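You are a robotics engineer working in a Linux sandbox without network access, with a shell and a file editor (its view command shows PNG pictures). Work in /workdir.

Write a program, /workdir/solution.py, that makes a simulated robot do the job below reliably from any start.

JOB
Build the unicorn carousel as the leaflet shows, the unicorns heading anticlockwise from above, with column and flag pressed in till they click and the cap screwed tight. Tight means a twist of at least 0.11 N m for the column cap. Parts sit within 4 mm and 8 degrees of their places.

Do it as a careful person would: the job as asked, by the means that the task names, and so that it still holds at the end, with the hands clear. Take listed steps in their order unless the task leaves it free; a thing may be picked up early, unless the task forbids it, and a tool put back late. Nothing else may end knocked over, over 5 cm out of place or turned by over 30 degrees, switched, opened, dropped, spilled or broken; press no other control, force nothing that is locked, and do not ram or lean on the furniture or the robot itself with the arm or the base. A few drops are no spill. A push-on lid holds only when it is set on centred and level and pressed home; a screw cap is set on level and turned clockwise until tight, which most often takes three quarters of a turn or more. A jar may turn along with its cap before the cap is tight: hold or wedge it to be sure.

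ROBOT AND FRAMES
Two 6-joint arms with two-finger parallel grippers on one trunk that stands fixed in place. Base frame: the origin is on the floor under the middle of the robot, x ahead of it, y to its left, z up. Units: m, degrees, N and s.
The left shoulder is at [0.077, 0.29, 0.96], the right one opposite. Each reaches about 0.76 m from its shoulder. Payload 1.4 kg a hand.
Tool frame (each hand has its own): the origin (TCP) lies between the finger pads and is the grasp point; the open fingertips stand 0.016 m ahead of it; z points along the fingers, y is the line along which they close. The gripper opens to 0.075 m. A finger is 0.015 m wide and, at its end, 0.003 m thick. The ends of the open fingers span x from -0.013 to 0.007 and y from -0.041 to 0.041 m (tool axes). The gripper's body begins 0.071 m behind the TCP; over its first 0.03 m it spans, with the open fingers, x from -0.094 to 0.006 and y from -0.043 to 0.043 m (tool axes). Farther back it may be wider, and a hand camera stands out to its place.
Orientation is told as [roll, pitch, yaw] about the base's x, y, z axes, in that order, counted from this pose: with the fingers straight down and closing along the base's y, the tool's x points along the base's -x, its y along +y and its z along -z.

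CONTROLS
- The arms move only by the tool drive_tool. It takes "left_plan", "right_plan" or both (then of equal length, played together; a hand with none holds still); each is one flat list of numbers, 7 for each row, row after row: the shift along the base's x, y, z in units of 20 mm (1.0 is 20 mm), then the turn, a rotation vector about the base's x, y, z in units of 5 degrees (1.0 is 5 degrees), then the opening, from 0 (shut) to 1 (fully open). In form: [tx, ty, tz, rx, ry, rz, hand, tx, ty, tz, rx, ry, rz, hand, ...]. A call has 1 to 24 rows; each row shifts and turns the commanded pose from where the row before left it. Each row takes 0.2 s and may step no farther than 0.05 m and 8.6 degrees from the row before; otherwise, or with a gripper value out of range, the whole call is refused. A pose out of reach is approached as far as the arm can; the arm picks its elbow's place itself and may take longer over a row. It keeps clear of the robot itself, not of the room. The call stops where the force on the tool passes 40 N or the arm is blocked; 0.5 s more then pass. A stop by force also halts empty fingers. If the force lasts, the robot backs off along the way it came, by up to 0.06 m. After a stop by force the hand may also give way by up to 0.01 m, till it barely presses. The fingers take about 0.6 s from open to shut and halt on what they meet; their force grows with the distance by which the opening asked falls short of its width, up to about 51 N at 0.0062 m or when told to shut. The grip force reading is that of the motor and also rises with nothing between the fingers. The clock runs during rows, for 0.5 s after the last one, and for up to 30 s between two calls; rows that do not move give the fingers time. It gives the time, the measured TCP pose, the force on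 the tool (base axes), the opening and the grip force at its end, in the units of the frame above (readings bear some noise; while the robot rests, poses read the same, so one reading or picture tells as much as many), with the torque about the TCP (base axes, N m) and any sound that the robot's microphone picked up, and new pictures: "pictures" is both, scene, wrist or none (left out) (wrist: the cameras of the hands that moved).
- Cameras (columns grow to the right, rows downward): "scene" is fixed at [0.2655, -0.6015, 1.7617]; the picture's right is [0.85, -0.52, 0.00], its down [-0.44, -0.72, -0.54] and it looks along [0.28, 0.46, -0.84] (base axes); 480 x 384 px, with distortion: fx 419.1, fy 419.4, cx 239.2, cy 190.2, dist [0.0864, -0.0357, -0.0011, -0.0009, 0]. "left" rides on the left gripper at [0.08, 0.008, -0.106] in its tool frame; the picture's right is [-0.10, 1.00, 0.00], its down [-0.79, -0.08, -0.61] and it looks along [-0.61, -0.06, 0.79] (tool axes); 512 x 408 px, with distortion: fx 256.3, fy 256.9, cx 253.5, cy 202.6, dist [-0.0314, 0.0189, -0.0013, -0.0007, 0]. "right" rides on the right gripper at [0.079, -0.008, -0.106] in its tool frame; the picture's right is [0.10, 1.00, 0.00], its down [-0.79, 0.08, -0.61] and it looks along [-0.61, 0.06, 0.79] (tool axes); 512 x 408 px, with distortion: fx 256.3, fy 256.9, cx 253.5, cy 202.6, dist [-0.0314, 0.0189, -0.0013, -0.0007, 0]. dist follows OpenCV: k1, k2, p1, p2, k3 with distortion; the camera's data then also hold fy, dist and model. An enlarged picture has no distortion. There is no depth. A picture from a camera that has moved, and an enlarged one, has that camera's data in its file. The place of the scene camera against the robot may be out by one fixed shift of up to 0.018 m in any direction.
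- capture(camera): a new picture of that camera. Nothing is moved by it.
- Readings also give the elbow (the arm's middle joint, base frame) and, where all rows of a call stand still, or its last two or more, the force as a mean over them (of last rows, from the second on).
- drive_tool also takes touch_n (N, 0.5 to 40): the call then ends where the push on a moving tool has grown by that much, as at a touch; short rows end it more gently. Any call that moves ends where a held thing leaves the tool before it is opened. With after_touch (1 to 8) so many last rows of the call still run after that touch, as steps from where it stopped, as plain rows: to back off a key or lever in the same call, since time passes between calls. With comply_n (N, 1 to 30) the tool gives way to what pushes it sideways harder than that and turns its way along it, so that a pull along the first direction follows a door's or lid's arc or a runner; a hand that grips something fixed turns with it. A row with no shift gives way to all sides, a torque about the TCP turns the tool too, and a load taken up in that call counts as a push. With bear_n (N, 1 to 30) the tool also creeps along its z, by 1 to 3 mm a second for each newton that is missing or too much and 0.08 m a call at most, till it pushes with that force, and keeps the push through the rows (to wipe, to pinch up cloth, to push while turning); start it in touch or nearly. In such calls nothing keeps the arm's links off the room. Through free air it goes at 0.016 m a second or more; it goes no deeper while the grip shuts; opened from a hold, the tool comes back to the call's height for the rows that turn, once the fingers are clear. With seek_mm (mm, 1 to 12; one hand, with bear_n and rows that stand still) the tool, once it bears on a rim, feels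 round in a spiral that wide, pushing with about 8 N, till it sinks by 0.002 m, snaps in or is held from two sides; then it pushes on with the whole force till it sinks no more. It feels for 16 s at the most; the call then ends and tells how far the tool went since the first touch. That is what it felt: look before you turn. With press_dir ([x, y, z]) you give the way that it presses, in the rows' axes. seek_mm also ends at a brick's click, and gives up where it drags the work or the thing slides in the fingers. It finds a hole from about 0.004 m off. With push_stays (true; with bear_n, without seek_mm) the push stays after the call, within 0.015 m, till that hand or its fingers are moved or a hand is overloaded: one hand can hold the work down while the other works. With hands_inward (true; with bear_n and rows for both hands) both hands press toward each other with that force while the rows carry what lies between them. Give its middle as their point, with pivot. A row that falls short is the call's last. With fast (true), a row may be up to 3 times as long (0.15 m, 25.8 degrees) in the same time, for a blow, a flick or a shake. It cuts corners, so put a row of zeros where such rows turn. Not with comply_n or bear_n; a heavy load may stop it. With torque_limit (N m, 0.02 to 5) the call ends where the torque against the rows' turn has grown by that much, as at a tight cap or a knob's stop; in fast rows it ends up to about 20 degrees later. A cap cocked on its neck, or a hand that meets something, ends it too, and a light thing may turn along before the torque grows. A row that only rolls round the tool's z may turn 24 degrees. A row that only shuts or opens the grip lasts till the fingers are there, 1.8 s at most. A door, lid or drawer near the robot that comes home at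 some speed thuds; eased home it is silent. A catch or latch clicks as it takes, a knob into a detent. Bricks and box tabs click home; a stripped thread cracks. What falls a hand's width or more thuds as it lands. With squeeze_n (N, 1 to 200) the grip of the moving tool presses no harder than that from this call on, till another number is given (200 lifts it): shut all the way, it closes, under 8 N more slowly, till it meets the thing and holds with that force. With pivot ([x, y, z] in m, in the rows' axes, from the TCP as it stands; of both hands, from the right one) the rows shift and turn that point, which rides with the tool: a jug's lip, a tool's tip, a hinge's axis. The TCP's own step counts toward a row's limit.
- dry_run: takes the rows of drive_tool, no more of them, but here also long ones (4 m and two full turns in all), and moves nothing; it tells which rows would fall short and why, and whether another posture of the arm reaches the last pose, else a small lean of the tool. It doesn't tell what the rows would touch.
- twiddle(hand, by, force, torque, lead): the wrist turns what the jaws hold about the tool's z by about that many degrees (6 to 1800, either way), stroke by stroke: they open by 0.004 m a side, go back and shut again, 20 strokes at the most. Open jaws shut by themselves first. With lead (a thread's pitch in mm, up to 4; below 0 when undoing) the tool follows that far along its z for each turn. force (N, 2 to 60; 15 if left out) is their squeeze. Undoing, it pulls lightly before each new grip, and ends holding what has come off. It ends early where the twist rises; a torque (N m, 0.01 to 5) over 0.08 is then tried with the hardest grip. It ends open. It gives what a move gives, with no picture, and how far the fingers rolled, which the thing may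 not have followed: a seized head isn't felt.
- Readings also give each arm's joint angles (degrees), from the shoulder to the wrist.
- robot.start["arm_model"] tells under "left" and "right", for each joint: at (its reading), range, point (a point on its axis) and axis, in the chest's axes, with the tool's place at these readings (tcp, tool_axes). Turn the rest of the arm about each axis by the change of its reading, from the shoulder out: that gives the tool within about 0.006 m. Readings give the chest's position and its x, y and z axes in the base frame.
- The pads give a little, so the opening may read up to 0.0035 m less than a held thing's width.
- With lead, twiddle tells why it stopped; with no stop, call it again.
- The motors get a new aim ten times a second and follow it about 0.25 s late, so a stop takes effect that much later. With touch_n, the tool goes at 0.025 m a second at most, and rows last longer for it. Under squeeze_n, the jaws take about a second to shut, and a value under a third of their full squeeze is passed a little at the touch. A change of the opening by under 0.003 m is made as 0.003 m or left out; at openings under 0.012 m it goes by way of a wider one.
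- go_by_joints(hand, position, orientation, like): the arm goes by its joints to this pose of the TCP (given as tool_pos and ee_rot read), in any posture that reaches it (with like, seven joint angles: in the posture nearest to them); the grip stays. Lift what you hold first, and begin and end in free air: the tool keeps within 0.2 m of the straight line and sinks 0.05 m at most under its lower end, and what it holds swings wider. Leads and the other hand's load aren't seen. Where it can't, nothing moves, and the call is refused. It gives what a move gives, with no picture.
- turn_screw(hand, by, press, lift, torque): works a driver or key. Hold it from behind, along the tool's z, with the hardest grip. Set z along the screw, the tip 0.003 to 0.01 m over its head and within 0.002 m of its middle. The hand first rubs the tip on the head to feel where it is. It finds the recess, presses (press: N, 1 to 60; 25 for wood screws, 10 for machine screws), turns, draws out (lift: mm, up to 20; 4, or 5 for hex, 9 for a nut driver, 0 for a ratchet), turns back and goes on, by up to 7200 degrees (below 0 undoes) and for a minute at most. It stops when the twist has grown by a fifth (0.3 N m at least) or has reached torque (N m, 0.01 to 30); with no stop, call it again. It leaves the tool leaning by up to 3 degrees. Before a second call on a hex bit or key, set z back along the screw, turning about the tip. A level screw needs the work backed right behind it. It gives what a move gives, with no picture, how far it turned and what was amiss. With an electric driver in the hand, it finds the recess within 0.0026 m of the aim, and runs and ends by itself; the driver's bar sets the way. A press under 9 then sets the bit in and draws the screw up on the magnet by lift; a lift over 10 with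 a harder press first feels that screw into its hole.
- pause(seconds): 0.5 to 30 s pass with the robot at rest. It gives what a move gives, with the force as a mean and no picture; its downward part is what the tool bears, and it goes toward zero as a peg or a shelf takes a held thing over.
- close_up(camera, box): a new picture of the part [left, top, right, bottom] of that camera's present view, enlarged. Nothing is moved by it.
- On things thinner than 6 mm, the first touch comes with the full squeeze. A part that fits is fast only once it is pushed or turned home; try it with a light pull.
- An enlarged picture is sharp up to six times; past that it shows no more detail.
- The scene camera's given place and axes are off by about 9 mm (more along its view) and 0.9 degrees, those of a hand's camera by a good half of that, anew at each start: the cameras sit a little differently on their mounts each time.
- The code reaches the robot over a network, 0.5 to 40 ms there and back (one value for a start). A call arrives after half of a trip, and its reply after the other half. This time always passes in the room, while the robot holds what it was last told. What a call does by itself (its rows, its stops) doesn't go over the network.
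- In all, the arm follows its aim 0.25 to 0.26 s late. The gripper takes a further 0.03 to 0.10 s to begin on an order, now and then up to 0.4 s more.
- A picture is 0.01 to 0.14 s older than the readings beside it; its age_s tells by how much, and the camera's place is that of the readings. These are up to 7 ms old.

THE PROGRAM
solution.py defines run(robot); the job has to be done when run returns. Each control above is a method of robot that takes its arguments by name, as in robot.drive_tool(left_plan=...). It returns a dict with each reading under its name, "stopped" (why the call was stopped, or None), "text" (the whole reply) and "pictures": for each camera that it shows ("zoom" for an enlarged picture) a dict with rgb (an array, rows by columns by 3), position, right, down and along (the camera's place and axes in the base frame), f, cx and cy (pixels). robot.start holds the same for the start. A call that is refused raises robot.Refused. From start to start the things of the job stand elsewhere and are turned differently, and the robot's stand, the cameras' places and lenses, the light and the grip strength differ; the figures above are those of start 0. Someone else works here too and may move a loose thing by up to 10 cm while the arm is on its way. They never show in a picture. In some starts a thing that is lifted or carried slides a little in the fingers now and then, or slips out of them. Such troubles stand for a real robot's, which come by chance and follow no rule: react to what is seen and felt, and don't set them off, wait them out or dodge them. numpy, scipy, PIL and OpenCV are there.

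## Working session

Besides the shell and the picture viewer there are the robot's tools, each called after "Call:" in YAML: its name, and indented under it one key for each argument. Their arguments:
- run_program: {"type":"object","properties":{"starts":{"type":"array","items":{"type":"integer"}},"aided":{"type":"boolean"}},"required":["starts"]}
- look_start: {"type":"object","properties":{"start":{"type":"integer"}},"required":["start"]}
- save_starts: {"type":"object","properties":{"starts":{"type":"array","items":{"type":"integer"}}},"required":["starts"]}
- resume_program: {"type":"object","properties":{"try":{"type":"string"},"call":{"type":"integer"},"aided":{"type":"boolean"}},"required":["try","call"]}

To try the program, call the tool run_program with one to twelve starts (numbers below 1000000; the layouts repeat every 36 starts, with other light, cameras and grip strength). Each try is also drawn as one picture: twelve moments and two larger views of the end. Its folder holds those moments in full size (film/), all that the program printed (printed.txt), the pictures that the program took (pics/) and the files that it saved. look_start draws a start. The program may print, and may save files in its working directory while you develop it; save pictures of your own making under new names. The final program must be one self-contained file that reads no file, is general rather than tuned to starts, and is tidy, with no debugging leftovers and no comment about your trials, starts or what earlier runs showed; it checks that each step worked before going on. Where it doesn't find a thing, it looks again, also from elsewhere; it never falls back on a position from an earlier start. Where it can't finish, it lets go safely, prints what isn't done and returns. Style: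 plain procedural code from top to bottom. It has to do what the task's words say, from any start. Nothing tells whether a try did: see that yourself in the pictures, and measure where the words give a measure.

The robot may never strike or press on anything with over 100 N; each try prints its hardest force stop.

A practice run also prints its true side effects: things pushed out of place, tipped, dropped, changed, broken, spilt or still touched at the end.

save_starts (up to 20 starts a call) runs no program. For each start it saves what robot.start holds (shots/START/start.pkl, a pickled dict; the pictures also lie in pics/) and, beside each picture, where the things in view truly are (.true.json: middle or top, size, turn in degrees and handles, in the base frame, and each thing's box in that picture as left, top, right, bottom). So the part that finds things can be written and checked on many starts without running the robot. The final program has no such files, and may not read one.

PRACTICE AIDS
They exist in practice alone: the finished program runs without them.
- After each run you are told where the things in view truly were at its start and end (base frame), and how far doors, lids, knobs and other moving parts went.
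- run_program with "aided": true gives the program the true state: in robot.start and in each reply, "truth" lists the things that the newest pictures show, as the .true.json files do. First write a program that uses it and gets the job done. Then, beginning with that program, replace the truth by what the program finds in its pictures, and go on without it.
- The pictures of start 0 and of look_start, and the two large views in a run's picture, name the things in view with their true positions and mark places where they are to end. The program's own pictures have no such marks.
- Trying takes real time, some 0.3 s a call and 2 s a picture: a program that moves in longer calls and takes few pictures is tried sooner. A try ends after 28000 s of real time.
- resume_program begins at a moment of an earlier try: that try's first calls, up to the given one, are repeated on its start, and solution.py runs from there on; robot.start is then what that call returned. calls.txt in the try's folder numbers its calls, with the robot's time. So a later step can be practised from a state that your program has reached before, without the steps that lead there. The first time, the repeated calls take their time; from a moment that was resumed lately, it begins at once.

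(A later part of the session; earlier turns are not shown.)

```bash
cd /workdir; cat src/90_steps.py src/99_run.py src/45_parts.py
```

```text
# ------------------------------------------------------------------------------------ the steps

def job_for(kind, carrier, hole=(0, 0), yaw=0.0):
    return {"kind": kind, "carrier": carrier,
            "seat": shift(*np.r_[hole, FITS[kind].seated] * MM) @ turn(Z, yaw)}


def offer(kind):
    """A loose part of this kind and, for each arm, grasps of it with their costs.

    Grasps that it takes a stopover to get are among them, at a price.
    """
    loose = [thing for thing in things_of(kind) if not thing["placed"]]
    thing = min(loose, key=lambda thing: thing.get("failures", 0) + norm(middle_of(thing) - middle_of(carousel()[0])))
    holds, costs = [rows[:400] for rows in fitting_grasps(kind)]
    takes = [ways_to_take(arm, thing) for arm in WORLD["arms"]]
    return thing, [(arm, np.r_[own, holds], np.r_[own_costs, costs + 6])
                   for arm, (own, _, own_costs) in zip(WORLD["arms"], takes)]


def choose(jobs):
    """The job that is best done next, the part for it and the spin that the deck is to get first."""
    if "pole" not in (jobs[0]["kind"], jobs[0]["carrier"]["kind"]):
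        return jobs[0], things_of(jobs[0]["kind"])[0], 0
    offers = {kind: offer(kind) for kind in sorted({job["kind"] for job in jobs})}
    best = (np.inf, 0, jobs[0])
    for spin in sorted(np.arange(-170, 181, 17.0) * DEG, key=abs):
        price = 1.5 * (spin != 0) + abs(spin) / (150 * DEG)
        if price + 1 > best[0]:
            break
        spin_model(spin)
        for job in jobs:
            thing, ways = offers[job["kind"]]
            for arm, holds, costs in ways:
                for *_, cost in ways_to_put(arm, job["kind"], holds, costs, goal_for(job), all_but(thing), 1):
                    best = min(best, (cost + price, spin, job), key=lambda option: option[0])
        spin_model(-spin)
    say("choose", best[2]["kind"], f"{best[0]:.1f}", dg(best[1]))  #D
    return best[2], offers[best[2]["kind"]][0], best[1]


def put(job, thing):
    """Take a part, unless a hand has it already, set it on its carrier and let it go."""
    arm = holder_of(thing) or fetch(thing, goal_for(job))["arm"]
    thing["on its way"] = True
    bring(arm, job)
    say(arm["side"], dg(posture(arm)))  #D
    has_poles = any(pole["placed"] for pole in things_of("pole"))
    look(arm, mouth_of(thing), (3, 3), 21 if has_poles else 45)
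    if job["kind"] == "canopy":
        aim(arm, job)
    else:
        engage(arm, job)
        (thread if job["carrier"]["kind"] == "pole" else seat)(arm, job)
    let_go(arm, thing)
    return arm


def holder_of(thing):
    return next((arm for arm in WORLD["arms"] if arm["held"] is thing), None)


def find_on_carrier(job, thing, pictures):
    """Look for a part that was let go at its seat, then higher up; tells whether it is there."""
    way, scores = FITS[job["kind"]], []
    poses = [target_for(job, thing, height) for height in np.arange(way.seated, way.clear + 2, 2)]
    for thing["pose"] in poses:
        scores.append(colour_share(pictures, thing))
    for thing["pose"] in (poses[0], poses[np.argmax(scores)], poses[-1]):
        study(pictures, thing, (2, 4), 9)
        share, colours = share_of([thing]), colour_share(pictures, thing)
        say("ON", f"share {share:.2f} colours {colours:.2f} of {max(scores):.2f}", md(difference(thing["pose"], poses[0])))  #D
        if share > 0.4 and colours > max(0.2, 0.6 * max(scores)) and share + colours > 0.85:
            thing["sure"] = True
            return True
    return False


def is_home(job, thing):
    """Whether a part that was found on its carrier sits as it should."""
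    offset = offset_of(job, thing, FITS[job["kind"]].seated)
    spin = difference(thing["pose"], target_for(job, thing, FITS[job["kind"]].seated))[5]
    return (norm(offset[:2]) < 3.5 and abs(offset[2]) < 2.8 and abs(spin) < 5.5 * DEG
            and (job["kind"] not in CLICKING or WORLD["clicked"]))


def correct(job, thing):
    """Grip a part that is stuck on its carrier, or sits askew, and help it home."""
    way, height = FITS[job["kind"]], height_of(job, thing)
    plan = plan_transfer(thing, {"poses": target_for(job, thing, min(height, way.released))[None],
                                 "costs": np.zeros(1), "rise": 0.01})
    if plan is None:
        raise Trouble(f"the {job['kind']} is stuck out of reach")
    arm = grip(thing, plan)
    watch(arm, thing, mouth_of(thing), [])
    if height > way.meets - 2:
        glide(arm, shift(z=5 * MM) @ tool_now(arm))
        look(arm, mouth_of(thing), (3, 3))
        (aim if job["kind"] == "canopy" else engage)(arm, job)
    if way.forces:
        seat(arm, job)
    elif job["kind"] != "canopy" or height < way.meets - 2:
        lower(arm, job, max(way.seated + 1, min(height - 10, way.released)))
    let_go(arm, thing)
    return arm


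def view_carousel(thing=None):
    """Pictures from two sides of the carousel, which may have been moved, taken by a free hand."""
    base, centre = carousel()[0], carry(carousel()[0]["pose"], 0.08 * UP)
    arm = min(WORLD["arms"], key=lambda arm: bool(arm["held"]) + norm(arm["stand"][:3, 3] - centre))
    park(other(arm))
    points = carry(thing["pose"], thing["shape"]["corners"][::3]) if thing else centre + circle(0.06, 0, 8)
    postures = viewpoints(arm, centre, 0.13, (0.3, 0.48), (20, 50))
    pictures = [snap(arm, centre, 0.15) for _ in tour(arm, postures, points, all_but(thing), 2, 0.42)]
    try:
        study(pictures, None, None, 45)
    except Trouble:
        mark = [one for one in carousel() if one["kind"] in ("base", "deck", "canopy")][-1]
        moves = shift(*lattice(*[np.arange(-0.12, 0.121, 0.004)] * 2).T)
        for one in carousel():
            one["sure"] = False
        scores = support(pictures, evidence(pictures, mark), mark["shape"], moves @ mark["pose"])
        for one in carousel():
            one["sure"] = True
        base["home"] = moves[scores.sum(1).argmax()] @ base["home"]
        say("carousel moved", mm(moves[scores.sum(1).argmax()][:3, 3]))  #D
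        study(pictures, None, None, 45)
    return pictures


def free_hands(job=None):
    """After a mishap, draw both hands back. A part that is still held well is lifted clear.

    One that is already on its carrier is let go instead: it might jam and lift that, too.
    """
    for arm in sorted(WORLD["arms"], key=lambda arm: -tool_now(arm)[2, 3]):
        thing = arm["held"]
        if thing and holds_well(arm) and job and not is_engaged(job, thing):
            near_by = norm(offset_of(job, thing, FITS[job["kind"]].seated)[:2]) < 25
            rise = (FITS[job["kind"]].clear + 14 - height_of(job, thing)) * MM if near_by else 0
            glide(arm, shift(z=max(rise, 0.01)) @ tool_now(arm))
        elif thing:
            let_go(arm, thing)
        elif room(arm, posture(arm)[None])[0] < 0.02:
            set_jaws(arm, max(arm["opening"], arm["width"] + 0.012))
            draw_back(arm, WORLD["things"])


def lay_aside(arm):
    """Set the held part down in a free place, or else where it was taken from."""
    thing, (place, hold) = arm["held"], arm["taken"]
    places = free_places(thing)
    options = ways_to_put(arm, thing["kind"], inv(arm["grip"])[None], np.zeros(1),
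                          anywhere(places), all_but(thing), 1)
    if options:
        place = places[options[0][1]]
    else:
        arm["grip"], place = inv(hold), shift(z=3 * MM) @ place
    park(other(arm))
    set_down(arm, place)
    thing["on its way"] = False


def recover(job, thing, regrip):
    """Find out where things are after a mishap; tells whether the part is on its carrier."""
    free_hands(job)
    if holder_of(thing) and regrip:
        lay_aside(holder_of(thing))
    if thing.get("on its way") and not holder_of(thing):
        last = thing["pose"]
        thing.update(pose=target_for(job, thing, FITS[job["kind"]].seated), sure=False)
        if find_on_carrier(job, thing, view_carousel(thing)):
            return True
        thing["pose"] = shift(z=TABLE + 0.02 - carry(last, thing["shape"]["middle"])[2]) @ last
    else:
        view_carousel()
    if not holder_of(thing):
        thing["on its way"] = False
        locate(thing)
    return False


def install(jobs):
    """Put on a part for each of these jobs and check it; after a mishap, try again."""
    while jobs:
        job, thing, spin = choose(jobs)
        way = FITS[job["kind"]]
        say("PUT", job["kind"], f"real {_tm.time() - _DBG['t0']:.0f}")  #D
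        on_carrier, mishap = False, None
        WORLD["clicked"] &= job["kind"] not in CLICKING
        for attempt in range(9):
            try:
                if mishap:
                    on_carrier, mishap = recover(job, thing, attempt % 3 != 1), None
                    if on_carrier and is_home(job, thing):
                        break
                    spin = 0 if on_carrier or holder_of(thing) else choose([job])[2]
                if spin:
                    spin_deck(spin)
                arm = (correct if on_carrier else put)(job, thing)
                thing["pose"] = target_for(job, thing, way.seated)
                pictures = [snap(one, *scene_for(thing, middle_of(thing))) for one in (arm, other(arm))]
                if find_on_carrier(job, thing, pictures) and is_home(job, thing):
                    break
                raise Trouble(f"the {job['kind']} is not in its place")
            except Trouble as trouble:
                mishap = trouble
                say("MISHAP", trouble)  #D
        else:
            raise mishap
        attach(thing, job)
        jobs = [one for one in jobs if one is not job]
        if _DBG.get("save"): save_world(f"w{len(WORLD['built']):02d}")  #D


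def make_room():
    """Move the parts that could not be taken beside the finished carousel farther off."""
    base = carousel()[0]["pose"]
    for thing in things_of(*STRAWS, "canopy", "cap", "crown", "flag"):
        finished = new_thing("carousel", base)
        cost = min(ways_to_take(arm, thing)[2].min(initial=np.inf) for arm in WORLD["arms"])
        WORLD["things"] = all_but(finished)
        say("room", thing["kind"], f"{cost:.1f}")  #D
        if cost > 4.5 and norm(middle_of(thing) - base[:3, 3]) < 0.25:
            places = free_places(thing)
            places = places[norm(places[:, :2, 3] - base[:2, 3], axis=1) > 0.24]
            try:
                plan = fetch(thing, anywhere(places))
                set_down(plan["arm"], plan["target"])
            except Trouble as trouble:
                say("MISHAP", trouble)  #D
                free_hands()
            locate(thing)


def tighten():
    for attempt in range(4):
        try:
            if attempt:
                free_hands()
                view_carousel()
            return screw_cap()
        except Trouble as trouble:
            mishap = trouble
            say("MISHAP", trouble)  #D
    raise mishap


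def stand_poles():
    deck = things_of("deck")[0]
    install([job_for("pole", deck, hole, 90 * DEG * (k + 1)) for k, hole in enumerate(HOLES)])


def thread_on_poles(*kinds):
    """One part on each pole, the kinds by turns, so that like ones stand opposite."""
    poles = sorted(things_of("pole"), key=lambda pole: bearing(pole["seat"][:3, 3]))
    install([job_for(kinds[k % 2], pole) for k, pole in enumerate(poles)])


def put_on(kind, carrier):
    install([job_for(kind, things_of(carrier)[0])])
STEPS = [("finding the parts", take_stock),
         ("making room", make_room),
         ("the bearing disc", put_on, "disc", "base"),
         ("the deck", put_on, "deck", "base"),
         ("the column", put_on, "column", "deck"),
         ("the poles", stand_poles),
         ("the straws", thread_on_poles, *STRAWS),
         ("the unicorns", thread_on_poles, *UNICORNS),
         ("the canopy", put_on, "canopy", "column"),
         ("the cap", put_on, "cap", "column"),
         ("screwing the cap tight", tighten),
         ("the crown", put_on, "crown", "column"),
         ("the flag", put_on, "flag", "cap")]


def leave():
    """Lay down what is still held and draw the arms back."""
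    for arm in WORLD["arms"]:
        try:
            if arm["held"] and holds_well(arm):
                lay_aside(arm)
            free_hands()
            park(arm)
        except Trouble as trouble:
            print(f"The {arm['side']} arm stays where it is: {trouble}.")


def run(robot):
    WORLD.update(robot=robot, arms=[new_arm("left", 1, robot.start), new_arm("right", -1, robot.start)])
    take_readings(robot.start)
    first = resumed(robot)  #D
    for number, (_, step, *arguments) in enumerate(STEPS):
        if number < first: continue  #D
        try:
            step(*arguments)
            if _DBG.get("save"): save_world(f"s{number + 1:02d}")  #D
        except (Trouble, robot.Refused) as trouble:
            print(f"Stopped, because {trouble}. Not done:", ", ".join(name for name, *_ in STEPS[number:]))
            break
    else:
        print("The carousel is built.")
    leave()
    if _DBG.get("save"): save_world("end")  #D
HOLES = [(56, 0), (0, 56), (-56, 0), (0, -56)]
RACK_HOLES = [(-61, y) for y in (-75, -25, 25, 75)]
UNICORN_PEGS = [(-95, y) for y in (-50, 0, 50, 100)]
BOARD = 8.5
COAT = np.r_[lattice((-16, -5, 6, 17), (-3, 3), (18, 29)), [(-23, 0, 4), (22, 0, 4), (27, 0, 42)]]
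HAIR = [(-26, 0, 25), (-28, 0, 18), (9, 0, 44), (12, 0, 50)]
SLAB = plank((-140, -135, 0), (140, 135, BOARD))


def straw_shape(length, colour):
    return joined(
        lathe([(3.3, 1), (4.4, 0), (5.9, 0), (5.9, length), (4.4, length), (3.3, length - 1),
               (3.3, 1, 0)]),
        rod(6, 0, length), balls((0, 0, 6), (0, 0, length - 6), 6.5),
        painted(colour, *[circle(4, z, 4) for z in np.linspace(2, length - 2, 4)]), rests=(0, 90))


def unicorn_shape(*paints):
    blocks = [[(-21, 13.5), (21, 13.5), (21, 32), (-21, 32)],
              [(-27, 0), (-22.3, 0), (-11, 16.5), (-22.9, 20)],
              [(20.1, 0), (25.4, 0), (20.3, 21), (10.7, 16)],
              [(10.3, 31), (22.4, 31), (22.3, 44), (20.5, 50.5), (12.6, 51.3)],
              [(18.5, 41.4), (30.1, 37.4), (32.6, 40.9), (20.7, 50.6)]]
    return joined(
        prism([(-27, 0), (-22.3, 0), (-13, 13.5), (12.2, 13.5), (20.1, 0), (25.4, 0), (20.3, 21),
               (22.4, 31), (22.3, 40.1), (30.1, 37.4), (32.6, 40.9), (20.7, 50.6), (12.6, 51.3),
               (10.3, 32), (-21, 32), (-21, 21), (-22.9, 20)], 5.85, parts=["lines"]),
        *[prism(corners, 5.85, parts=["blocks"]) for corners in blocks],
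        prism([(6.4, 31.8), (9.5, 32), (16.1, 51.1), (13.5, 54.3), (7.1, 45.3)], 2.5),
        prism([(-30.8, 14.2), (-26.9, 12.6), (-21.1, 23.1), (-21.1, 31.3), (-28, 28.5)], 2.8),
        lathe([(4, 32, 0), (3.2, 32)], hides=False),
        box((-31, -6, 0), (25, 6, 32)), box((6, -6, 32), (33, 6, 60)),
        balls((-25, 0, 23), (16, 0, 23), 8), balls((-22, 0, 6), (-22, 0, 6), 7),
        balls((21, 0, 6), (21, 0, 6), 7), balls((15, 0, 40), (25, 0, 48), 9),
        *paints, rests=(0, 90, -90))


SHAPES = {
    "base": joined(
        lathe([(0, 0), (62, 0), (62, 17.6), (58, 21.7), (3.9, 21.7), (3.9, 44.6), (2.7, 46),
               (0, 46)]),
        rod(62, 0, 22), rod(4, 22, 46), painted("purple", circle(58, 4), circle(55, 20)),
        rests=[0], level=True),
    "disc": joined(
        lathe([(4.2, 1.4), (5.6, 0), (24.7, 0), (24.7, 10), (5.6, 10), (4.2, 8.6), (4.2, 1.4, 0)]),
        rod(25, 0, 10), hoop(20, 5, 5.5), painted("white", circle(22, 10), circle(13, 10, 6)),
        surround=circle(40, 0), rests=[0]),
    "deck": joined(
        lathe([(4.3, 0, 0), (75, 0), (75, 15), (25.5, 15), (25.5, 31), (23.45, 31), (22.25, 29.8),
               (22.25, 15, 0), (4.3, 15), (4.3, 0, 0)]),
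        *[lathe([(4, 15, 0), (3.1, 15)], hole, hides=False) for hole in HOLES],
        rod(75, 0, 15), rod(25.5, 15, 31), hoop(67.5, 7.5, 8), hoop(40, 7.5, 8),
        painted("teal", circle(72, 3), circle(72, 13)), rests=[0]),
    "hole": joined(lathe([(4, 15, 0), (3.1, 15)], hides=False), rod(4, 3, 15)),
    "column": joined(
        lathe([(0, 0), (21, 0, 0), (22.1, 3.9), (22.1, 108.8), (17.7, 121, 0), (13.5, 128, 0),
               (16.7, 129.6), (12.9, 130, 0), (12.9, 159), (0, 159)]),
        rod(22.2, 0, 115), rod(18, 115, 131), rod(13.5, 131, 159),
        balls((0, 0, 22), (0, 0, 105), 23), hoop(17, 5, 5), balls((0, 0, 130), (0, 0, 146), 15),
        painted("pink", *[circle(19, z, 8) for z in (7, 40, 73, 106)]),
        rests=(0, 90), yaws=(0, 180)),
    "pole": joined(
        lathe([(0, 0), (2, 0), (3, 1, 0), (3, 123), (2, 124), (0, 124)]), rod(3, 0, 124),
        balls((0, 0, 3), (0, 0, 121), 3.5), painted("gold", lattice([0], [0], range(22, 124, 9))),
        rests=[90]),
    "short straw": straw_shape(19.4, "orange"),
    "long straw": straw_shape(40, "blue"),
    "purple unicorn": unicorn_shape(painted("purple", COAT)),
    "white unicorn": unicorn_shape(painted("pink", HAIR), painted("white", COAT)),
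    "fallen unicorn": unicorn_shape(),
    "canopy": joined(
        lathe([(80, 0), (80, 17.7), (23.5, 44), (16.3, 45.8), (16.3, 56), (13.8, 56), (13.8, 40, 0)]),
        rod(80, 0, 22), rod(68, 22, 28), rod(55, 28, 34), rod(42, 34, 40), rod(29, 40, 45),
        rod(16.3, 45, 56), hoop(72, 9, 9), hoop(45, 24, 9),
        painted("pink", circle(76, 15, 15), circle(50, 30, 9)), rests=(0, 180)),
    "cap": joined(
        lathe([(13.5, 0), (16.1, 0), (16.1, 12.1, 0), (15.3, 12.9), (5.95, 12.9), (5.95, 22.8),
               (3.9, 22.8), (2.57, 21.5), (2.57, 10, 0)]),
        rod(16.1, 0, 13), rod(6, 13, 23), hoop(10, 6.5, 6.5), balls((0, 0, 17), (0, 0, 17), 7),
        painted("red", circle(14, 2, 8), circle(14, 11, 8), circle(4, 21, 4)),
        rests=(0, 90, 150), yaws=(0, 180)),
    "crown": joined(
        lathe([(17, 1.2), (18.2, 0, 0), (19.55, 0), (19.55, 15, 0), (17, 15), (17, 1.2, 0)]),
        *[prism([(-6.7, 15), (6.7, 15), (0, 24.7)], 1, turn(Z, 45 * DEG * k) @ shift(y=18.3 * MM))
          for k in range(8)],
        rod(19.6, 0, 25), hoop(13, 7, 7), hoop(13, 18, 7),
        painted("gold", circle(18, 3), circle(18, 13)),
        rests=(0, 90, 180), yaws=(0, 11, 22, 34, 180)),
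    "flag": joined(
        lathe([(0, 0), (1.4, 0), (2.5, 1, 0), (2.5, 16, 0), (3.9, 16), (6, 18), (6, 28.2),
               (3.9, 30.1), (2.5, 30.1, 0), (2.5, 58), (0, 58)]),
        prism([(2, 38.1), (33.9, 47.2), (2, 56.1)], 0.7),
        rod(2.5, 0, 58), rod(6, 16, 30), box((2, -1, 38), (18, 1, 56)), box((18, -1, 43), (34, 1, 52)),
        balls((0, 0, 3), (0, 0, 55), 3), balls((0, 0, 23), (0, 0, 23), 7),
        balls((8, 0, 47), (29, 0, 47), 4),
        painted("blue", circle(4, 19, 4), circle(4, 27, 4),
                [(6, 0, 42), (6, 0, 52), (12, 0, 47), (19, 0, 47), (26, 0, 47)]),
        painted("wood", lattice([0], [0], (3, 8, 13, 34, 45, 55))), rests=(95, -95)),
    "board": joined(
        SLAB, painted("wood", square(128, BOARD)), surround=square(152, 0),
        rests=[0], yaws=(0, 90), level=True),
    "pole board": joined(
        SLAB, plank((-74, -90, BOARD), (-48, 90, 26.7)),
        *[rod(3, BOARD, 17, (-111, y)) for _, y in RACK_HOLES], level=True),
    "unicorn board": joined(
        SLAB, plank((-68, -113, BOARD), (-42, -87, 20)),
        *[rod(3, BOARD, 30, peg) for peg in UNICORN_PEGS],
        painted("purple", [(x + along, y, 34) for x, y in UNICORN_PEGS for along in (-15, 0, 15)]),
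        level=True),
    "leaflet": joined(
        plank((-210, -1, 0), (210, 1, 305)),
        painted("white", lattice(range(-200, 201, 50), [0], (8, 100, 190, 298))),
        surround=lattice(range(-200, 201, 50), [-15], [-10]), rests=[-30], level=True,
        area=((0.15, -0.2), (0.5, 0.2))),
    "stand": joined(box((-200, -490, 0), (160, 490, 893)), rod(45, 893, 975, (60, 300)),
                    rod(45, 893, 975, (60, -300))),
    "walls": joined(box((-800, -900, -700), (700, -710, 900)), box((-800, 850, -700), (700, 950, 900)),
                    box((240, -900, 420), (700, 900, 900))),
    "carousel": joined(rod(80, 0, 165), rod(22, 165, 225)),
    "unknown": joined(box((160, -900, 700), (1200, 900, 880)), box((680, -330, 700), (1200, 330, 1020))),
}

# How each part is held: its width, the stretch of its axis that the pads may take, the squeeze
# in N and, unless it is round, the directions from which the hand may come.
HOLDS = {"disc": (49.4, 0, 10, 20), "deck": (51, 16, 31, 40), "column": (44.2, 45, 105, 20),
         "pole": (6, 35, 122, 15), "short straw": (11.8, 0, 19.4, 10), "long straw": (11.8, 0, 40, 10),
         "purple unicorn": (11.7, 14, 32, 10, (0, 180)), "white unicorn": (11.7, 14, 32, 10, (0, 180)),
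         "fallen unicorn": (62, 12, 26, 10, (90, 270)), "canopy": (32.6, 46, 56, 1), "cap": (32.2, 0, 12, 6), "crown": (39.1, 0, 15, 4),
         "flag": (12, 18, 28, 30)}
WEIGHTS = {"deck": 2.0, "column": 0.7, "canopy": 0.6}
REVERSIBLE = ("disc", "pole", "short straw", "long straw")
CLICKING = ("column", "flag")
STRAWS, UNICORNS = ("short straw", "long straw"), ("purple unicorn", "white unicorn")
THIN = ("column", "canopy", "cap", "crown")

# How each part goes on its carrier: the heights in the carrier's frame at which it is seated, is
# let go, meets the carrier and is clear of it; the height of the place on the part that meets it;
# how exactly that has to be aimed; and the forces with which it is pushed home, one after another.
Fit = namedtuple("Fit", "seated released meets clear mouth slack forces")
FITS = {"disc": Fit(21.7, 21.7, 46, 46, 0, 0.6, (1, 2, 3)),
        "deck": Fit(31.1, 31.1, 46, 46, 0, 0.6, (2, 4, 6)),
        "column": Fit(18, 18, 33, 34, 0, 0.7, (19, 21, 24, 27)),
        "pole": Fit(3, 3, 15, 15, 0, 0.65, (0.8, 1.2)),
        "short straw": Fit(12, 80, 124, 124, 0, 0.6, ()),
        "long straw": Fit(12, 80, 124, 124, 0, 0.6, ()),
        "purple unicorn": Fit(17.9, 85.5, 110.5, 124, 13.5, 0.65, ()),
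        "white unicorn": Fit(38.5, 85.5, 110.5, 124, 13.5, 0.65, ()),
        "canopy": Fit(91.3, 119, 119, 159, 40, 0.6, ()),
        "cap": Fit(155.5, 155.5, 159, 159, 0, 0.6, (0, 0.5, 1)),
        "crown": Fit(135.2, 140, 162.9, 173, 0, 0.6, (0.5, 1, 2)),
        "flag": Fit(13, 13, 22.8, 22.8, 0, 0.6, (8, 12, 16, 20, 25))}

ANCHORS = ("base", "deck", "column", "canopy", "cap")
# By how many mm and degrees parts may stand off their seats.
LOOSENESS = {"deck": (0.25, (0.6, 0.6, 3)), "pole": (0.4, (0.5, 0.5, 0.1)),
             "canopy": (0.5, 0.7), "cap": ((0.3, 0.3, 1.5), 0.5),
             "purple unicorn": (0.4, (2, 2, 5)), "white unicorn": (0.4, (2, 2, 5))}
```

```bash
cd /workdir; cat src/75_plans.py src/30_motion.py
```

```text
# ------------------------------------------------------------------------------ planning grasps

LIFT = 0.045


def grasps(kind, count):
    """Random poses of the hand in a part's frame, and a cost for how little of it the pads hold."""
    _, low, high, _, *sides = HOLDS[kind]
    around = RANDOM.choice(sides[0], count) if sides else RANDOM.uniform(0, 360, count)
    poses = (shift(z=RANDOM.uniform(low, high, count) * MM)
             @ hand_pose(around * DEG, RANDOM.uniform(-180, 180, count) * DEG)
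             @ shift(RANDOM.uniform(-3, 8, count) * MM, 0, RANDOM.triangular(-13, -13, 6, count) * MM))
    axis = lattice([0], [0], np.linspace(low, high, 25)) * MM
    x, _, z = np.moveaxis(carry(inv(poses), axis) / MM, -1, 0)
    held = ((x < 6) & (z < 15) & (z > -12) & (x > z - 19) & (x > -16)).mean(1) * (high - low)
    return poses, 3 * np.maximum(1 - held / min(high - low, 16), 0) ** 2 + 9 * (held < 4)


def upward(arm, tools, heights):
    """The postures for each tool pose, raised by each of the heights."""
    return solve_joints(arm["root"], shift(z=np.asarray(heights)) @ tools[:, None])


def awkwardness(joints):
    """A cost for joints near their ends and for a stretched elbow, which is hard to steer."""
    spare = leeway(joints)
    return np.where(spare > 0, np.exp(-abs(spare) / (6 * DEG))
                    + np.exp((48 * DEG - joints[..., 2]) / (14 * DEG)), np.inf)


def strain(arm, tools, rise):
    """A quick cost for tool poses that are reached from above: joint ranges, slope and table."""
    corners = [(7, 0, 16), (-4, 0, 16), (-92, 0, -60), (-44, 0, -190), (87, 0, -115)]
    heights = carry(tools, np.array(corners) * MM)[..., 2] - TABLE
    good = (heights > np.array([0, 0, 15, 35, 28]) * MM).all(1) & (abs(tools[:, 2, 1]) < 0.45)
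    costs = np.full(len(tools), np.inf)
    costs[good] = awkwardness(upward(arm, tools[good], (0, rise))).max(1) + 4 * tools[good, 2, 1] ** 2
    return costs


def crowding(arm, joints, opening, obstacles):
    """A cost for coming near things; the fingertips may come very near to what things lie on."""
    spheres = arm_balls(arm, joints, opening)
    spheres[..., 2 * len(FINGER):, 3] += 3 * MM
    flat = [thing for thing in obstacles if thing["kind"].endswith("board")]
    others = [thing for thing in obstacles if not thing["kind"].endswith("board")]
    below, beside = gaps(spheres, flat), gaps(spheres, others, 0)
    cost = np.exp(-abs(below) / MM) + 2 * np.exp(-abs(beside) / (2.5 * MM))
    return np.where((below > 0) & (beside > 0) & (own_gap(arm, joints) > 0.01), cost, np.inf)


def cheapest(costs, count):
    order = np.argsort(costs)[:count]
    return order[np.isfinite(costs[order])]


def way_out(arm, tool, opening, obstacles):
    """The tool pose to which the open hand best draws back from a grasp, or None.

    There the jaws have nothing between them any more.
    """
    share = np.array([0, 0.35, 0.65, 1])[:, None]
    steps = unit(share * UP - (1 - share) * tool[:3, 2])[:, None] * np.arange(11)[:, None] * 0.008
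    poses = shift(*np.moveaxis(steps, -1, 0)) @ tool
    joints = solve_joints(arm["root"], poses)
    free, shut = [gaps(arm_balls(arm, np.nan_to_num(joints), width), obstacles) for width in (opening, 0)]
    good = np.cumprod((leeway(joints) > -2 * DEG) & (free > np.minimum(free[:, :1], 2 * MM) - MM), 1)
    clear = np.where(good, np.minimum(free, shut), -1)
    scores = np.minimum(clear, 0.016) - 0.0002 * abs(np.arange(11) - 5)
    scores += 0.5 * np.minimum(free[:, 1:4], 6 * MM).mean(1, keepdims=True)
    best = np.unravel_index(scores.argmax(), scores.shape)
    return poses[best] if clear[best] > 5 * MM else None


def poor_sight(kind, holds):
    """A cost for grasps with which the hand's camera hardly sees the part's mouth or its pole."""
    mount, part = WORLD["arms"][0]["mount"], {"shape": SHAPES[kind], "pose": np.eye(4)}
    cameras, mouth = holds @ mount, FITS[kind].mouth * MM * UP
    _, y, z = carry(inv(cameras), mouth).T
    costs = np.clip(np.arctan2(abs(y), z) / (10 * DEG) - 2.6, 0, 2)
    if kind in STRAWS + UNICORNS:
        points = mouth - np.arange(0.01, 0.1, 0.01)[:, None] * UP
        hand = moved_balls(inv(mount), hand_balls(HOLDS[kind][0] * MM)[:IN_VIEW])
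        hidden = hidden_by_solids([part], points, cameras[:, :3, 3])
        for column, local in zip(hidden.T, np.swapaxes(carry(inv(cameras), points), 0, 1)):
            column |= hidden_by_balls(hand, local, np.zeros(3))
            column |= (abs(local[:, :2]) > [0.95, 0.75] * local[:, 2:]).any(1)
        costs += 3 * hidden.mean(1) ** 3
    return costs


def fitting_grasps(kind, count=3000):
    """Grasps in which the hand meets the part only with its pads."""
    if "grasps" not in SHAPES[kind]:
        poses, costs = grasps(kind, 4 * count)
        keep = cheapest(costs + RANDOM.uniform(0, 1.5, len(costs)), 2 * count)
        free = gaps(moved_balls(poses[keep], hand_balls((HOLDS[kind][0] + 8) * MM)),
                    [{"shape": SHAPES[kind], "pose": np.eye(4)}], -1)
        good = free > 0.5 * MM
        poses, costs = poses[keep[good]], costs[keep[good]] + np.exp(-free[good] / MM)
        SHAPES[kind]["grasps"] = poses, costs + (poor_sight(kind, poses) if kind in FITS else 0)
    poses, costs = SHAPES[kind]["grasps"]
    if kind == "flag" or "unicorn" in kind:
        return poses, costs
    chosen = RANDOM.integers(0, len(poses), 8 * count)
    return turn(Z, RANDOM.uniform(0, 360, len(chosen)) * DEG) @ poses[chosen], costs[chosen]


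def ways_to_take(arm, thing):
    """Grasps by which this arm can lift a part: poses in its frame, openings and costs."""
    holds, costs = fitting_grasps(thing["kind"], 12000 if thing["kind"] == "flag" else 3000)
    tools = thing["pose"] @ holds
    costs = costs + strain(arm, tools, LIFT)
    keep = cheapest(costs + RANDOM.uniform(0, 2, len(costs)), 900)
    spare = RANDOM.choice([3 * MM, 5 * MM, 8 * MM, 8 * MM], len(keep))
    openings = np.minimum(HOLDS[thing["kind"]][0] * MM + 2 * spare, JAW)
    costs = costs[keep] + 1.5 * np.exp(-spare / (3 * MM))
    joints = upward(arm, tools[keep], (0, 0.02, LIFT))
    for level in range(3):
        good = np.isfinite(costs)
        costs[good] += crowding(arm, joints[good, level], openings[good], all_but(thing)) / (1 + level)
    best = cheapest(costs, 500)
    return holds[keep[best]], openings[best], costs[best]


def ways_to_put(arm, kind, holds, costs, goal, obstacles, count=20):
    """Of these grasps and the goal's poses, the pairs that let a part be set down from above.

    Gives the grasp's and the pose's number and the cost; best first.
    """
    if not len(holds) or not len(goal["poses"]):
        return []
    pairs = np.unique(RANDOM.integers(0, [len(holds), len(goal["poses"])], (20000, 2)), axis=0)
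    tools = goal["poses"][pairs[:, 1]] @ holds[pairs[:, 0]]
    costs = costs[pairs[:, 0]] + goal["costs"][pairs[:, 1]] + 2 * strain(arm, tools, goal["rise"])
    keep = cheapest(costs + RANDOM.uniform(0, 1, len(costs)), 600)
    joints = upward(arm, tools[keep], np.linspace(0, goal["rise"], int(goal["rise"] / 0.015) + 2))
    opening, costs = (HOLDS[kind][0] + 6) * MM, costs[keep]
    if goal.get("push"):
        give = give_for(arm, joints[:, 0], np.zeros(3), -goal["push"] * UP)
        costs = costs + norm(give, axis=1) / (10 * DEG) + awkwardness(joints[:, 0] + 0.7 * give)
    crowds = crowding(arm, joints[:, 0], opening, obstacles)
    good = cheapest(costs + crowds, 120)
    costs = costs[good] + np.max([crowds[good]] + [
        crowding(arm, joints[good, level], opening, obstacles)
        for level in range(1, joints.shape[1])], axis=0)
    return [(*pairs[keep[good[i]]], costs[i]) for i in cheapest(costs, count)]


def goal_for(job):
    """The poses in which a part may be let go, and from how high it comes."""
    way = FITS[job["kind"]]
    yaws = np.zeros(1) if "unicorn" in job["kind"] else np.arange(0, 360, 3.0)
    place = (job["carrier"]["pose"] @ inv(job["carrier"]["lean"]) @ job["seat"]
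             @ shift(z=(way.released - way.seated) * MM))
    return {"poses": place @ turn(Z, yaws * DEG), "costs": 0 * yaws, "push": 20 * (job["kind"] in CLICKING),
            "rise": (way.clear - way.released + 14) * MM}


def plan_transfer(thing, goal):
    """The best way to take a part and to set it down at the goal, or None."""
    plans, poses = [], [thing["pose"]]
    if thing["kind"] in REVERSIBLE and lean(thing["pose"]) > 45 * DEG:
        poses.append(thing["pose"] @ shift(z=thing["shape"]["height"]) @ turn(X, np.pi))
    for arm, thing["pose"] in itertools.product(WORLD["arms"], poses):
        holds, openings, costs = ways_to_take(arm, thing)
        for i, j, cost in ways_to_put(arm, thing["kind"], holds, costs, goal, all_but(thing)):
            if way_out(arm, thing["pose"] @ holds[i], openings[i], WORLD["things"]) is not None:
                plans.append({"arm": arm, "source": thing["pose"], "hold": holds[i], "cost": cost,
                              "opening": openings[i], "target": goal["poses"][j]})
                break
    plan = min(plans, key=lambda plan: plan["cost"], default=None)
    thing["pose"] = plan["source"] if plan else poses[0]
    if plan: say("plan", thing["kind"], plan["arm"]["side"], f"{plan['cost']:.1f}")  #D
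    return plan


def free_places(thing, count=1500):
    """Random poses in which a part would rest between or on the boards, clear of everything."""
    shape = thing["shape"]
    boards = np.array([board["pose"][:2, 3] for board in things_of("pole board", "unicorn board")])
    low, high = np.array([boards[:, 0].mean() - 0.14, boards[:, 1].min() - 0.1]), boards.max(0) + 0.1
    rests = [rest for rest in shape["rests"] if rest < 100]
    spin = RANDOM.uniform(0, 360, count) * (thing["kind"] != "flag" and "unicorn" not in thing["kind"])
    poses = (shift(*RANDOM.uniform(low, high, (count, 2)).T) @ turn(Z, RANDOM.uniform(0, 7, count))
             @ turn(X, RANDOM.choice(rests, count) * DEG) @ turn(Z, spin * DEG)
             @ shift(*-shape["middle"]))
    corners = carry(poses, shape["corners"])
    ground = ground_under(corners + 0.012 * unit(corners - corners.mean(1, keepdims=True)))
    poses[:, 2, 3] += ground.max(1) - corners[..., 2].min(1) + MM
    good = (np.ptp(ground, axis=1) == 0) & (corners[..., 0].min(1) > low[0] - 0.02)
    raised = moved_balls(shift(z=0.012) @ poses, shape["balls"])
    flat = [one for one in all_but(thing) if one["kind"].endswith("board")]
    good &= gaps(raised, flat) > 0.008
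    return poses[good & (gaps(raised, all_but(thing, *flat), 0) > 0.025)]


def anywhere(places):
    return {"poses": places, "costs": np.zeros(len(places)), "rise": LIFT}


def stopover(thing, goal):
    """As a goal, the places on the table from which a part could best be taken to its goal."""
    places = free_places(thing)
    totals = np.full(len(places), 6.0)
    holds, costs = fitting_grasps(thing["kind"])
    for arm in WORLD["arms"]:
        for i, _, cost in ways_to_put(arm, thing["kind"], holds, costs, goal, all_but(thing), 120):
            totals = np.minimum(totals, cost + strain(arm, places @ holds[i], LIFT))
    return {"poses": places, "costs": totals, "rise": LIFT}


def pushes(thing, count=4000):
    """Random ways of the fingertips that push a part to a freer place, and their costs."""
    spheres = moved_balls(thing["pose"], thing["shape"]["balls"])
    aims, ways = RANDOM.choice(spheres, count), turn(Z, RANDOM.uniform(0, 7, count))[:, :3, 0]
    lengths = np.linspace(-aims[:, 3] - RANDOM.uniform(0.008, 0.02, count),
                          RANDOM.uniform(0.01, 0.04, count), 5).T
    tips = aims[:, None, :3] + ways[:, None] * lengths[..., None]
    tips[..., 2] = ground_under(tips).max(1, keepdims=True) + MM
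    ends = shift(*(ways * (lengths[:, -1:] + aims[:, 3:])).T) @ thing["pose"]
    corners = carry(ends, thing["shape"]["corners"])
    ground = ground_under(corners + 0.015 * unit(corners - corners.mean(1, keepdims=True)))
    spheres = moved_balls(shift(z=2 * MM) @ ends, thing["shape"]["balls"])
    loose = [one for one in all_but(thing) if not one["kind"].endswith("board")]
    costs = (3 * (np.ptp(ground, axis=1) > 0) + 5 * np.exp(-gaps(spheres, loose, 0) / 0.015)
             + 8 * norm(ends[:, :2, 3] - [0.42, 0.3 * np.sign(aims[0, 1])], axis=1)
             + 40 * norm(np.cross(ways, aims[:, :3] - middle_of(thing)), axis=1))
    costs[(gaps(spheres, all_but(thing), 0) < -MM) | (tips[:, 0, 2] > aims[:, 2] - MM)] = np.inf
    return tips, costs


def plan_shove(thing, count=4000):
    """An arm and the tool poses between which its shut fingers push a part."""
    tips, worth = pushes(thing)
    good, best = cheapest(worth + RANDOM.uniform(0, 3, len(worth)), 150), (np.inf, None, None)
    for arm in WORLD["arms"] if len(good) else ():
        heading = bearing(middle_of(thing) - arm["root"][:3, 3]) + RANDOM.uniform(-60, 60, count) * DEG
        hands = (hand_pose(heading, RANDOM.uniform(0, 60, count) * DEG)
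                 @ turn(Z, RANDOM.uniform(-100, 100, count) * DEG) @ shift(-2 * MM, 0, -14 * MM))
        hands[:, 2, 3] -= (carry(hands, FINGER[:, :3])[..., 2] - FINGER[:, 3]).min(1)
        costs = strain(arm, shift(*tips[good, 2].mean(0) + 2 * MM * UP) @ hands, LIFT)
        pairs = RANDOM.choice(good, 1200), RANDOM.choice(np.argsort(costs)[:60], 1200)
        tools = shift(*np.moveaxis(tips[pairs[0]], -1, 0)) @ hands[pairs[1], None]
        joints = solve_joints(arm["root"], tools)
        costs = worth[pairs[0]] + costs[pairs[1]] + awkwardness(joints).max(1)
        for k in range(5):
            keep = np.isfinite(costs)
            costs[keep] += 0.4 * crowding(arm, joints[keep, k], 0.0, all_but(*[thing][:k]))
        for i in cheapest(costs, 10):
            if costs[i] < best[0] and all(way_out(arm, tool, 0.0, all_but(thing)) is not None
                                          for tool in tools[i, ::4]):
                best = (costs[i], arm, tools[i, ::4])
    if best[1] is None:
        raise Trouble(f"the {thing['kind']} cannot be taken or pushed")
    say("shove", best[1]["side"], f"{best[0]:.1f}", mm(best[2][:, :3, 3]).ravel(), best[2][0, :3, 2])  #D
    return best[1:]
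# --------------------------------------------------------------------------------------- motion

def take_readings(reply):
    for arm in WORLD["arms"]:
        joints = read_joints(arm, reply)
        arm["slack"] = np.clip(arm["slack"] + (joints - arm["read"]) / arm["play"], -1, 1)
        arm["read"] = joints
        arm["width"] = reply[arm["side"] + "_grip_width"]
        arm["wrench"] = np.r_[reply[arm["side"] + "_force"], reply[arm["side"] + "_moment"]]
        if arm["held"]:
            arm["held"].update(pose=tool_now(arm) @ arm["grip"], squash=squash_in(arm))
    for sound in re.findall(r"\b(snap|pop)\b", reply.get("text", "")):
        WORLD["clicked"] = sound == "snap"
    WORLD["reply"] = reply  #D


def squash_in(arm):
    """How the jaws press a thin-walled part out of shape, in its own frame."""
    thing = arm["held"]
    narrow = (arm["width"] / MM + 0.8) / HOLDS[thing["kind"]][0] if thing["kind"] in THIN else 1
    narrow = np.clip(narrow, 0.7, 1)
    frame = standing(thing["shape"]["middle"], arm["grip"][1, :3], UP + 0.01)
    return frame @ np.diag([narrow ** -0.28, narrow ** -0.28, narrow, 1]) @ inv(frame)


def drive(arm, commands, **options):
    """Send joint commands, a row or more for each, and give the wrist time to come to rest."""
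    if np.isnan(commands).any():
        raise Trouble(f"a place is out of the {arm['side']} arm's reach")
    joints = [arm["command"]]
    for command in np.clip([*commands, commands[-1], commands[-1]], LOWEST - RESERVE, HIGHEST + RESERVE):
        step = difference(*tool_pose(arm["stand"], np.array([command, joints[-1]])))
        count = int(max(norm(step[:3]) / 0.04, norm(step[3:]) / (7 * DEG),
                        abs(command - joints[-1]).max() / (9 * DEG))) + 1
        joints.extend(np.linspace(joints[-1], command, count + 1)[1:])
    poses = tool_pose(arm["stand"], np.array(joints))
    steps = difference(poses[1:], poses[:-1]) / np.repeat([0.02, 5 * DEG], 3)
    rows = np.c_[steps, np.full(len(steps), arm["opening"] / JAW)]
    for first in range(0, len(rows), 24):
        plan = rows[first:first + 24]
        reply = WORLD["robot"].drive_tool(**{arm["side"] + "_plan": plan.ravel().tolist()},
                                          **options)
        arm["command"] = joints[first + len(plan)]
        take_readings(reply)
        trace(arm, plan, reply)  #D
        if reply["stopped"]:
            for one in WORLD["arms"]:
                one["command"] = one["read"].copy()
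            raise Stopped(f"the {arm['side']} arm was stopped")
        if "out of reach" in reply["text"]:
            command_anew(arm, reply)
            raise Trouble(f"the {arm['side']} arm fell short")


def command_anew(arm, reply):
    """Make the commanded pose, which is not known after a row that fell short, the measured one."""
    arm["command"] = arm["read"].copy()
    try:
        take_readings(WORLD["robot"].go_by_joints(
            hand=arm["side"], position=reply[arm["side"] + "_tool_pos"],
            orientation=reply[arm["side"] + "_ee_rot"], like=reply[arm["side"] + "_joint angles"]))
    except WORLD["robot"].Refused:
        say("go_by_joints refused")  #D
        pass


def lag_for(arm, way):
    """How far the command has to lead joints that move this way (+1 or -1), or rest (0)."""
    return arm["lag"].mean(0) + way * (arm["lag"][1] - arm["lag"][0]) / 2


def give_for(arm, joints, point, force, torque=(0, 0, 0)):
    """How far the command has to lead the joints to put a force on a point of the tool."""
    frames = link_frames(arm["root"], joints)
    torques = np.r_[force, torque] @ jacobian(frames, carry(frames[..., 6, :, :], point))
    return torques * (1 / STIFFNESS + arm["sag"])


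def load_for(arm, joints):
    weight = WEIGHTS.get(arm["held"]["kind"], 0) if arm["held"] else 0
    return give_for(arm, joints, np.zeros(3), weight * UP) if weight else 0


def command_for(arm, joints, way):
    return joints - bent(arm, joints) + arm["play"] * way + lag_for(arm, way) + load_for(arm, joints)


def learn_lag(arm, way):
    """Update the lags of the joints that have just come to rest after moving this way."""
    lag = arm["command"] - arm["read"] - load_for(arm, posture(arm))
    error = np.clip(lag - lag_for(arm, way), -DEG, DEG) * abs(way)
    _DBG.setdefault("lags", []).append((arm["side"], arm["read"], way, lag, bool(arm["held"])))  #D
    arm["lag"] += error * np.array([0.35 - 0.15 * way, 0.35 + 0.15 * way])


def ways_along(path):
    """Which way each joint has last moved, at each of a path's postures after the first."""
    anchor, ways = path[0], [np.zeros(6)]
    for joints in path[1:]:
        moving = abs(joints - anchor) > 0.2 * DEG
        ways.append(np.where(moving, np.sign(joints - anchor), ways[-1]))
        anchor = np.where(moving, joints, anchor)
    return ways[1:]


def follow(arm, path, pace=0.035, learn=True):
    """Move through the postures of a path, gently at both ends; pace is the longest row."""
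    path = np.vstack([posture(arm), path])
    if np.isnan(path).any():
        raise Trouble(f"a way is out of the {arm['side']} arm's reach")
    hops = difference(*[tool_pose(arm["root"], ends) for ends in (path[1:], path[:-1])])
    lengths = np.maximum(norm(hops[:, :3], axis=1), 0.3 * abs(np.diff(path, axis=0)).max(1))
    marks = np.r_[0, np.cumsum(lengths + 1e-9)]
    count = int(marks[-1] / pace) + 3
    speed = np.minimum(np.minimum(np.arange(count) + 0.8, np.arange(count)[::-1] + 0.4), 2)
    where = np.cumsum(speed) / speed.sum() * marks[-1]
    rows = np.stack([np.interp(where, marks, column) for column in path.T], 1)
    ways = ways_along([path[0], *rows])
    drive(arm, [command_for(arm, row, way) for row, way in zip(rows, ways)])
    if learn:
        learn_lag(arm, ways[-1] * (ways[-1] * (path[-1] - rows[len(rows) // 2]) > 0.7 * DEG))


def line(arm, start, end):
    """The postures along a straight line between two tool poses."""
    step = difference(end, start)
    count = int(max(norm(step[:3]) / 0.01, norm(step[3:]) / (4 * DEG))) + 2
    poses = np.array([nudged(start, step * part) for part in np.linspace(0, 1, count)])
    joints = solve_joints(arm["root"], poses)
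    if leeway(joints).min() < -3.5 * DEG:
        raise Trouble("a straight move is out of reach")
    return joints


def glide(arm, goal, pace=0.012, learn=True):
    follow(arm, line(arm, tool_now(arm), goal)[1:], pace, learn)


def settle(arm, goal, point, tolerance, tries=8):
    """Bring a point that rides on the tool precisely to where the goal pose puts it.

    Sticking joints cannot make small steps and stop with some scatter. So as few joints as
    will do are moved, each from a little way off, until the readings are within the tolerance
    (three shifts and three turns in the base frame's axes).
    """
    for _ in range(tries):
        joints = posture(arm)
        frames = link_frames(arm["root"], joints)
        here = frames[6] @ shift(*point)
        error = difference(goal @ shift(*point), here) / tolerance
        if abs(error).max() < 1:
            return
        effect = jacobian(frames, here[:3, 3])
        scaled = effect / np.asarray(tolerance)[:, None]
        options = []
        for chosen in np.array(list(itertools.product((0, 1), repeat=6))[1:]):
            part = scaled * chosen
            change = np.linalg.solve(part.T @ part + np.eye(6) / (4 * DEG) ** 2, part.T @ error)
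            cost = norm(error - part @ change) ** 2 + norm(part * SCATTER) ** 2
            options.append((cost, change, chosen))
        _, change, chosen = min(options, key=lambda option: option[0])
        short = abs(change) < 0.6 * DEG
        rising = short & (abs(effect[2]) > 0.1)
        way = np.where(rising, -np.sign(effect[2]), np.sign(change)) * chosen
        end = command_for(arm, joints + change, way)
        start = np.where(short, command_for(arm, joints + change - way * 0.7 * DEG, -way),
                         command_for(arm, joints, way))
        start = np.where(chosen, start, end)
        drive(arm, [start] * (1 + short[chosen > 0].any())
              + [start + (end - start) * part for part in (0.45, 0.75, 0.92, 1)])
        if _DBG.get("settle"): say("    e", md(error * tolerance), "want", dg(change), "miss", dg(posture(arm) - joints - change), "lag", dg(arm["command"] - arm["read"]))  #D
        arm["slack"] = np.where(chosen, way, arm["slack"])
        learn_lag(arm, way)


def set_jaws(arm, opening, **options):
    arm["opening"] = float(np.clip(opening, 0, JAW))
    drive(arm, [arm["command"]], **options)
```

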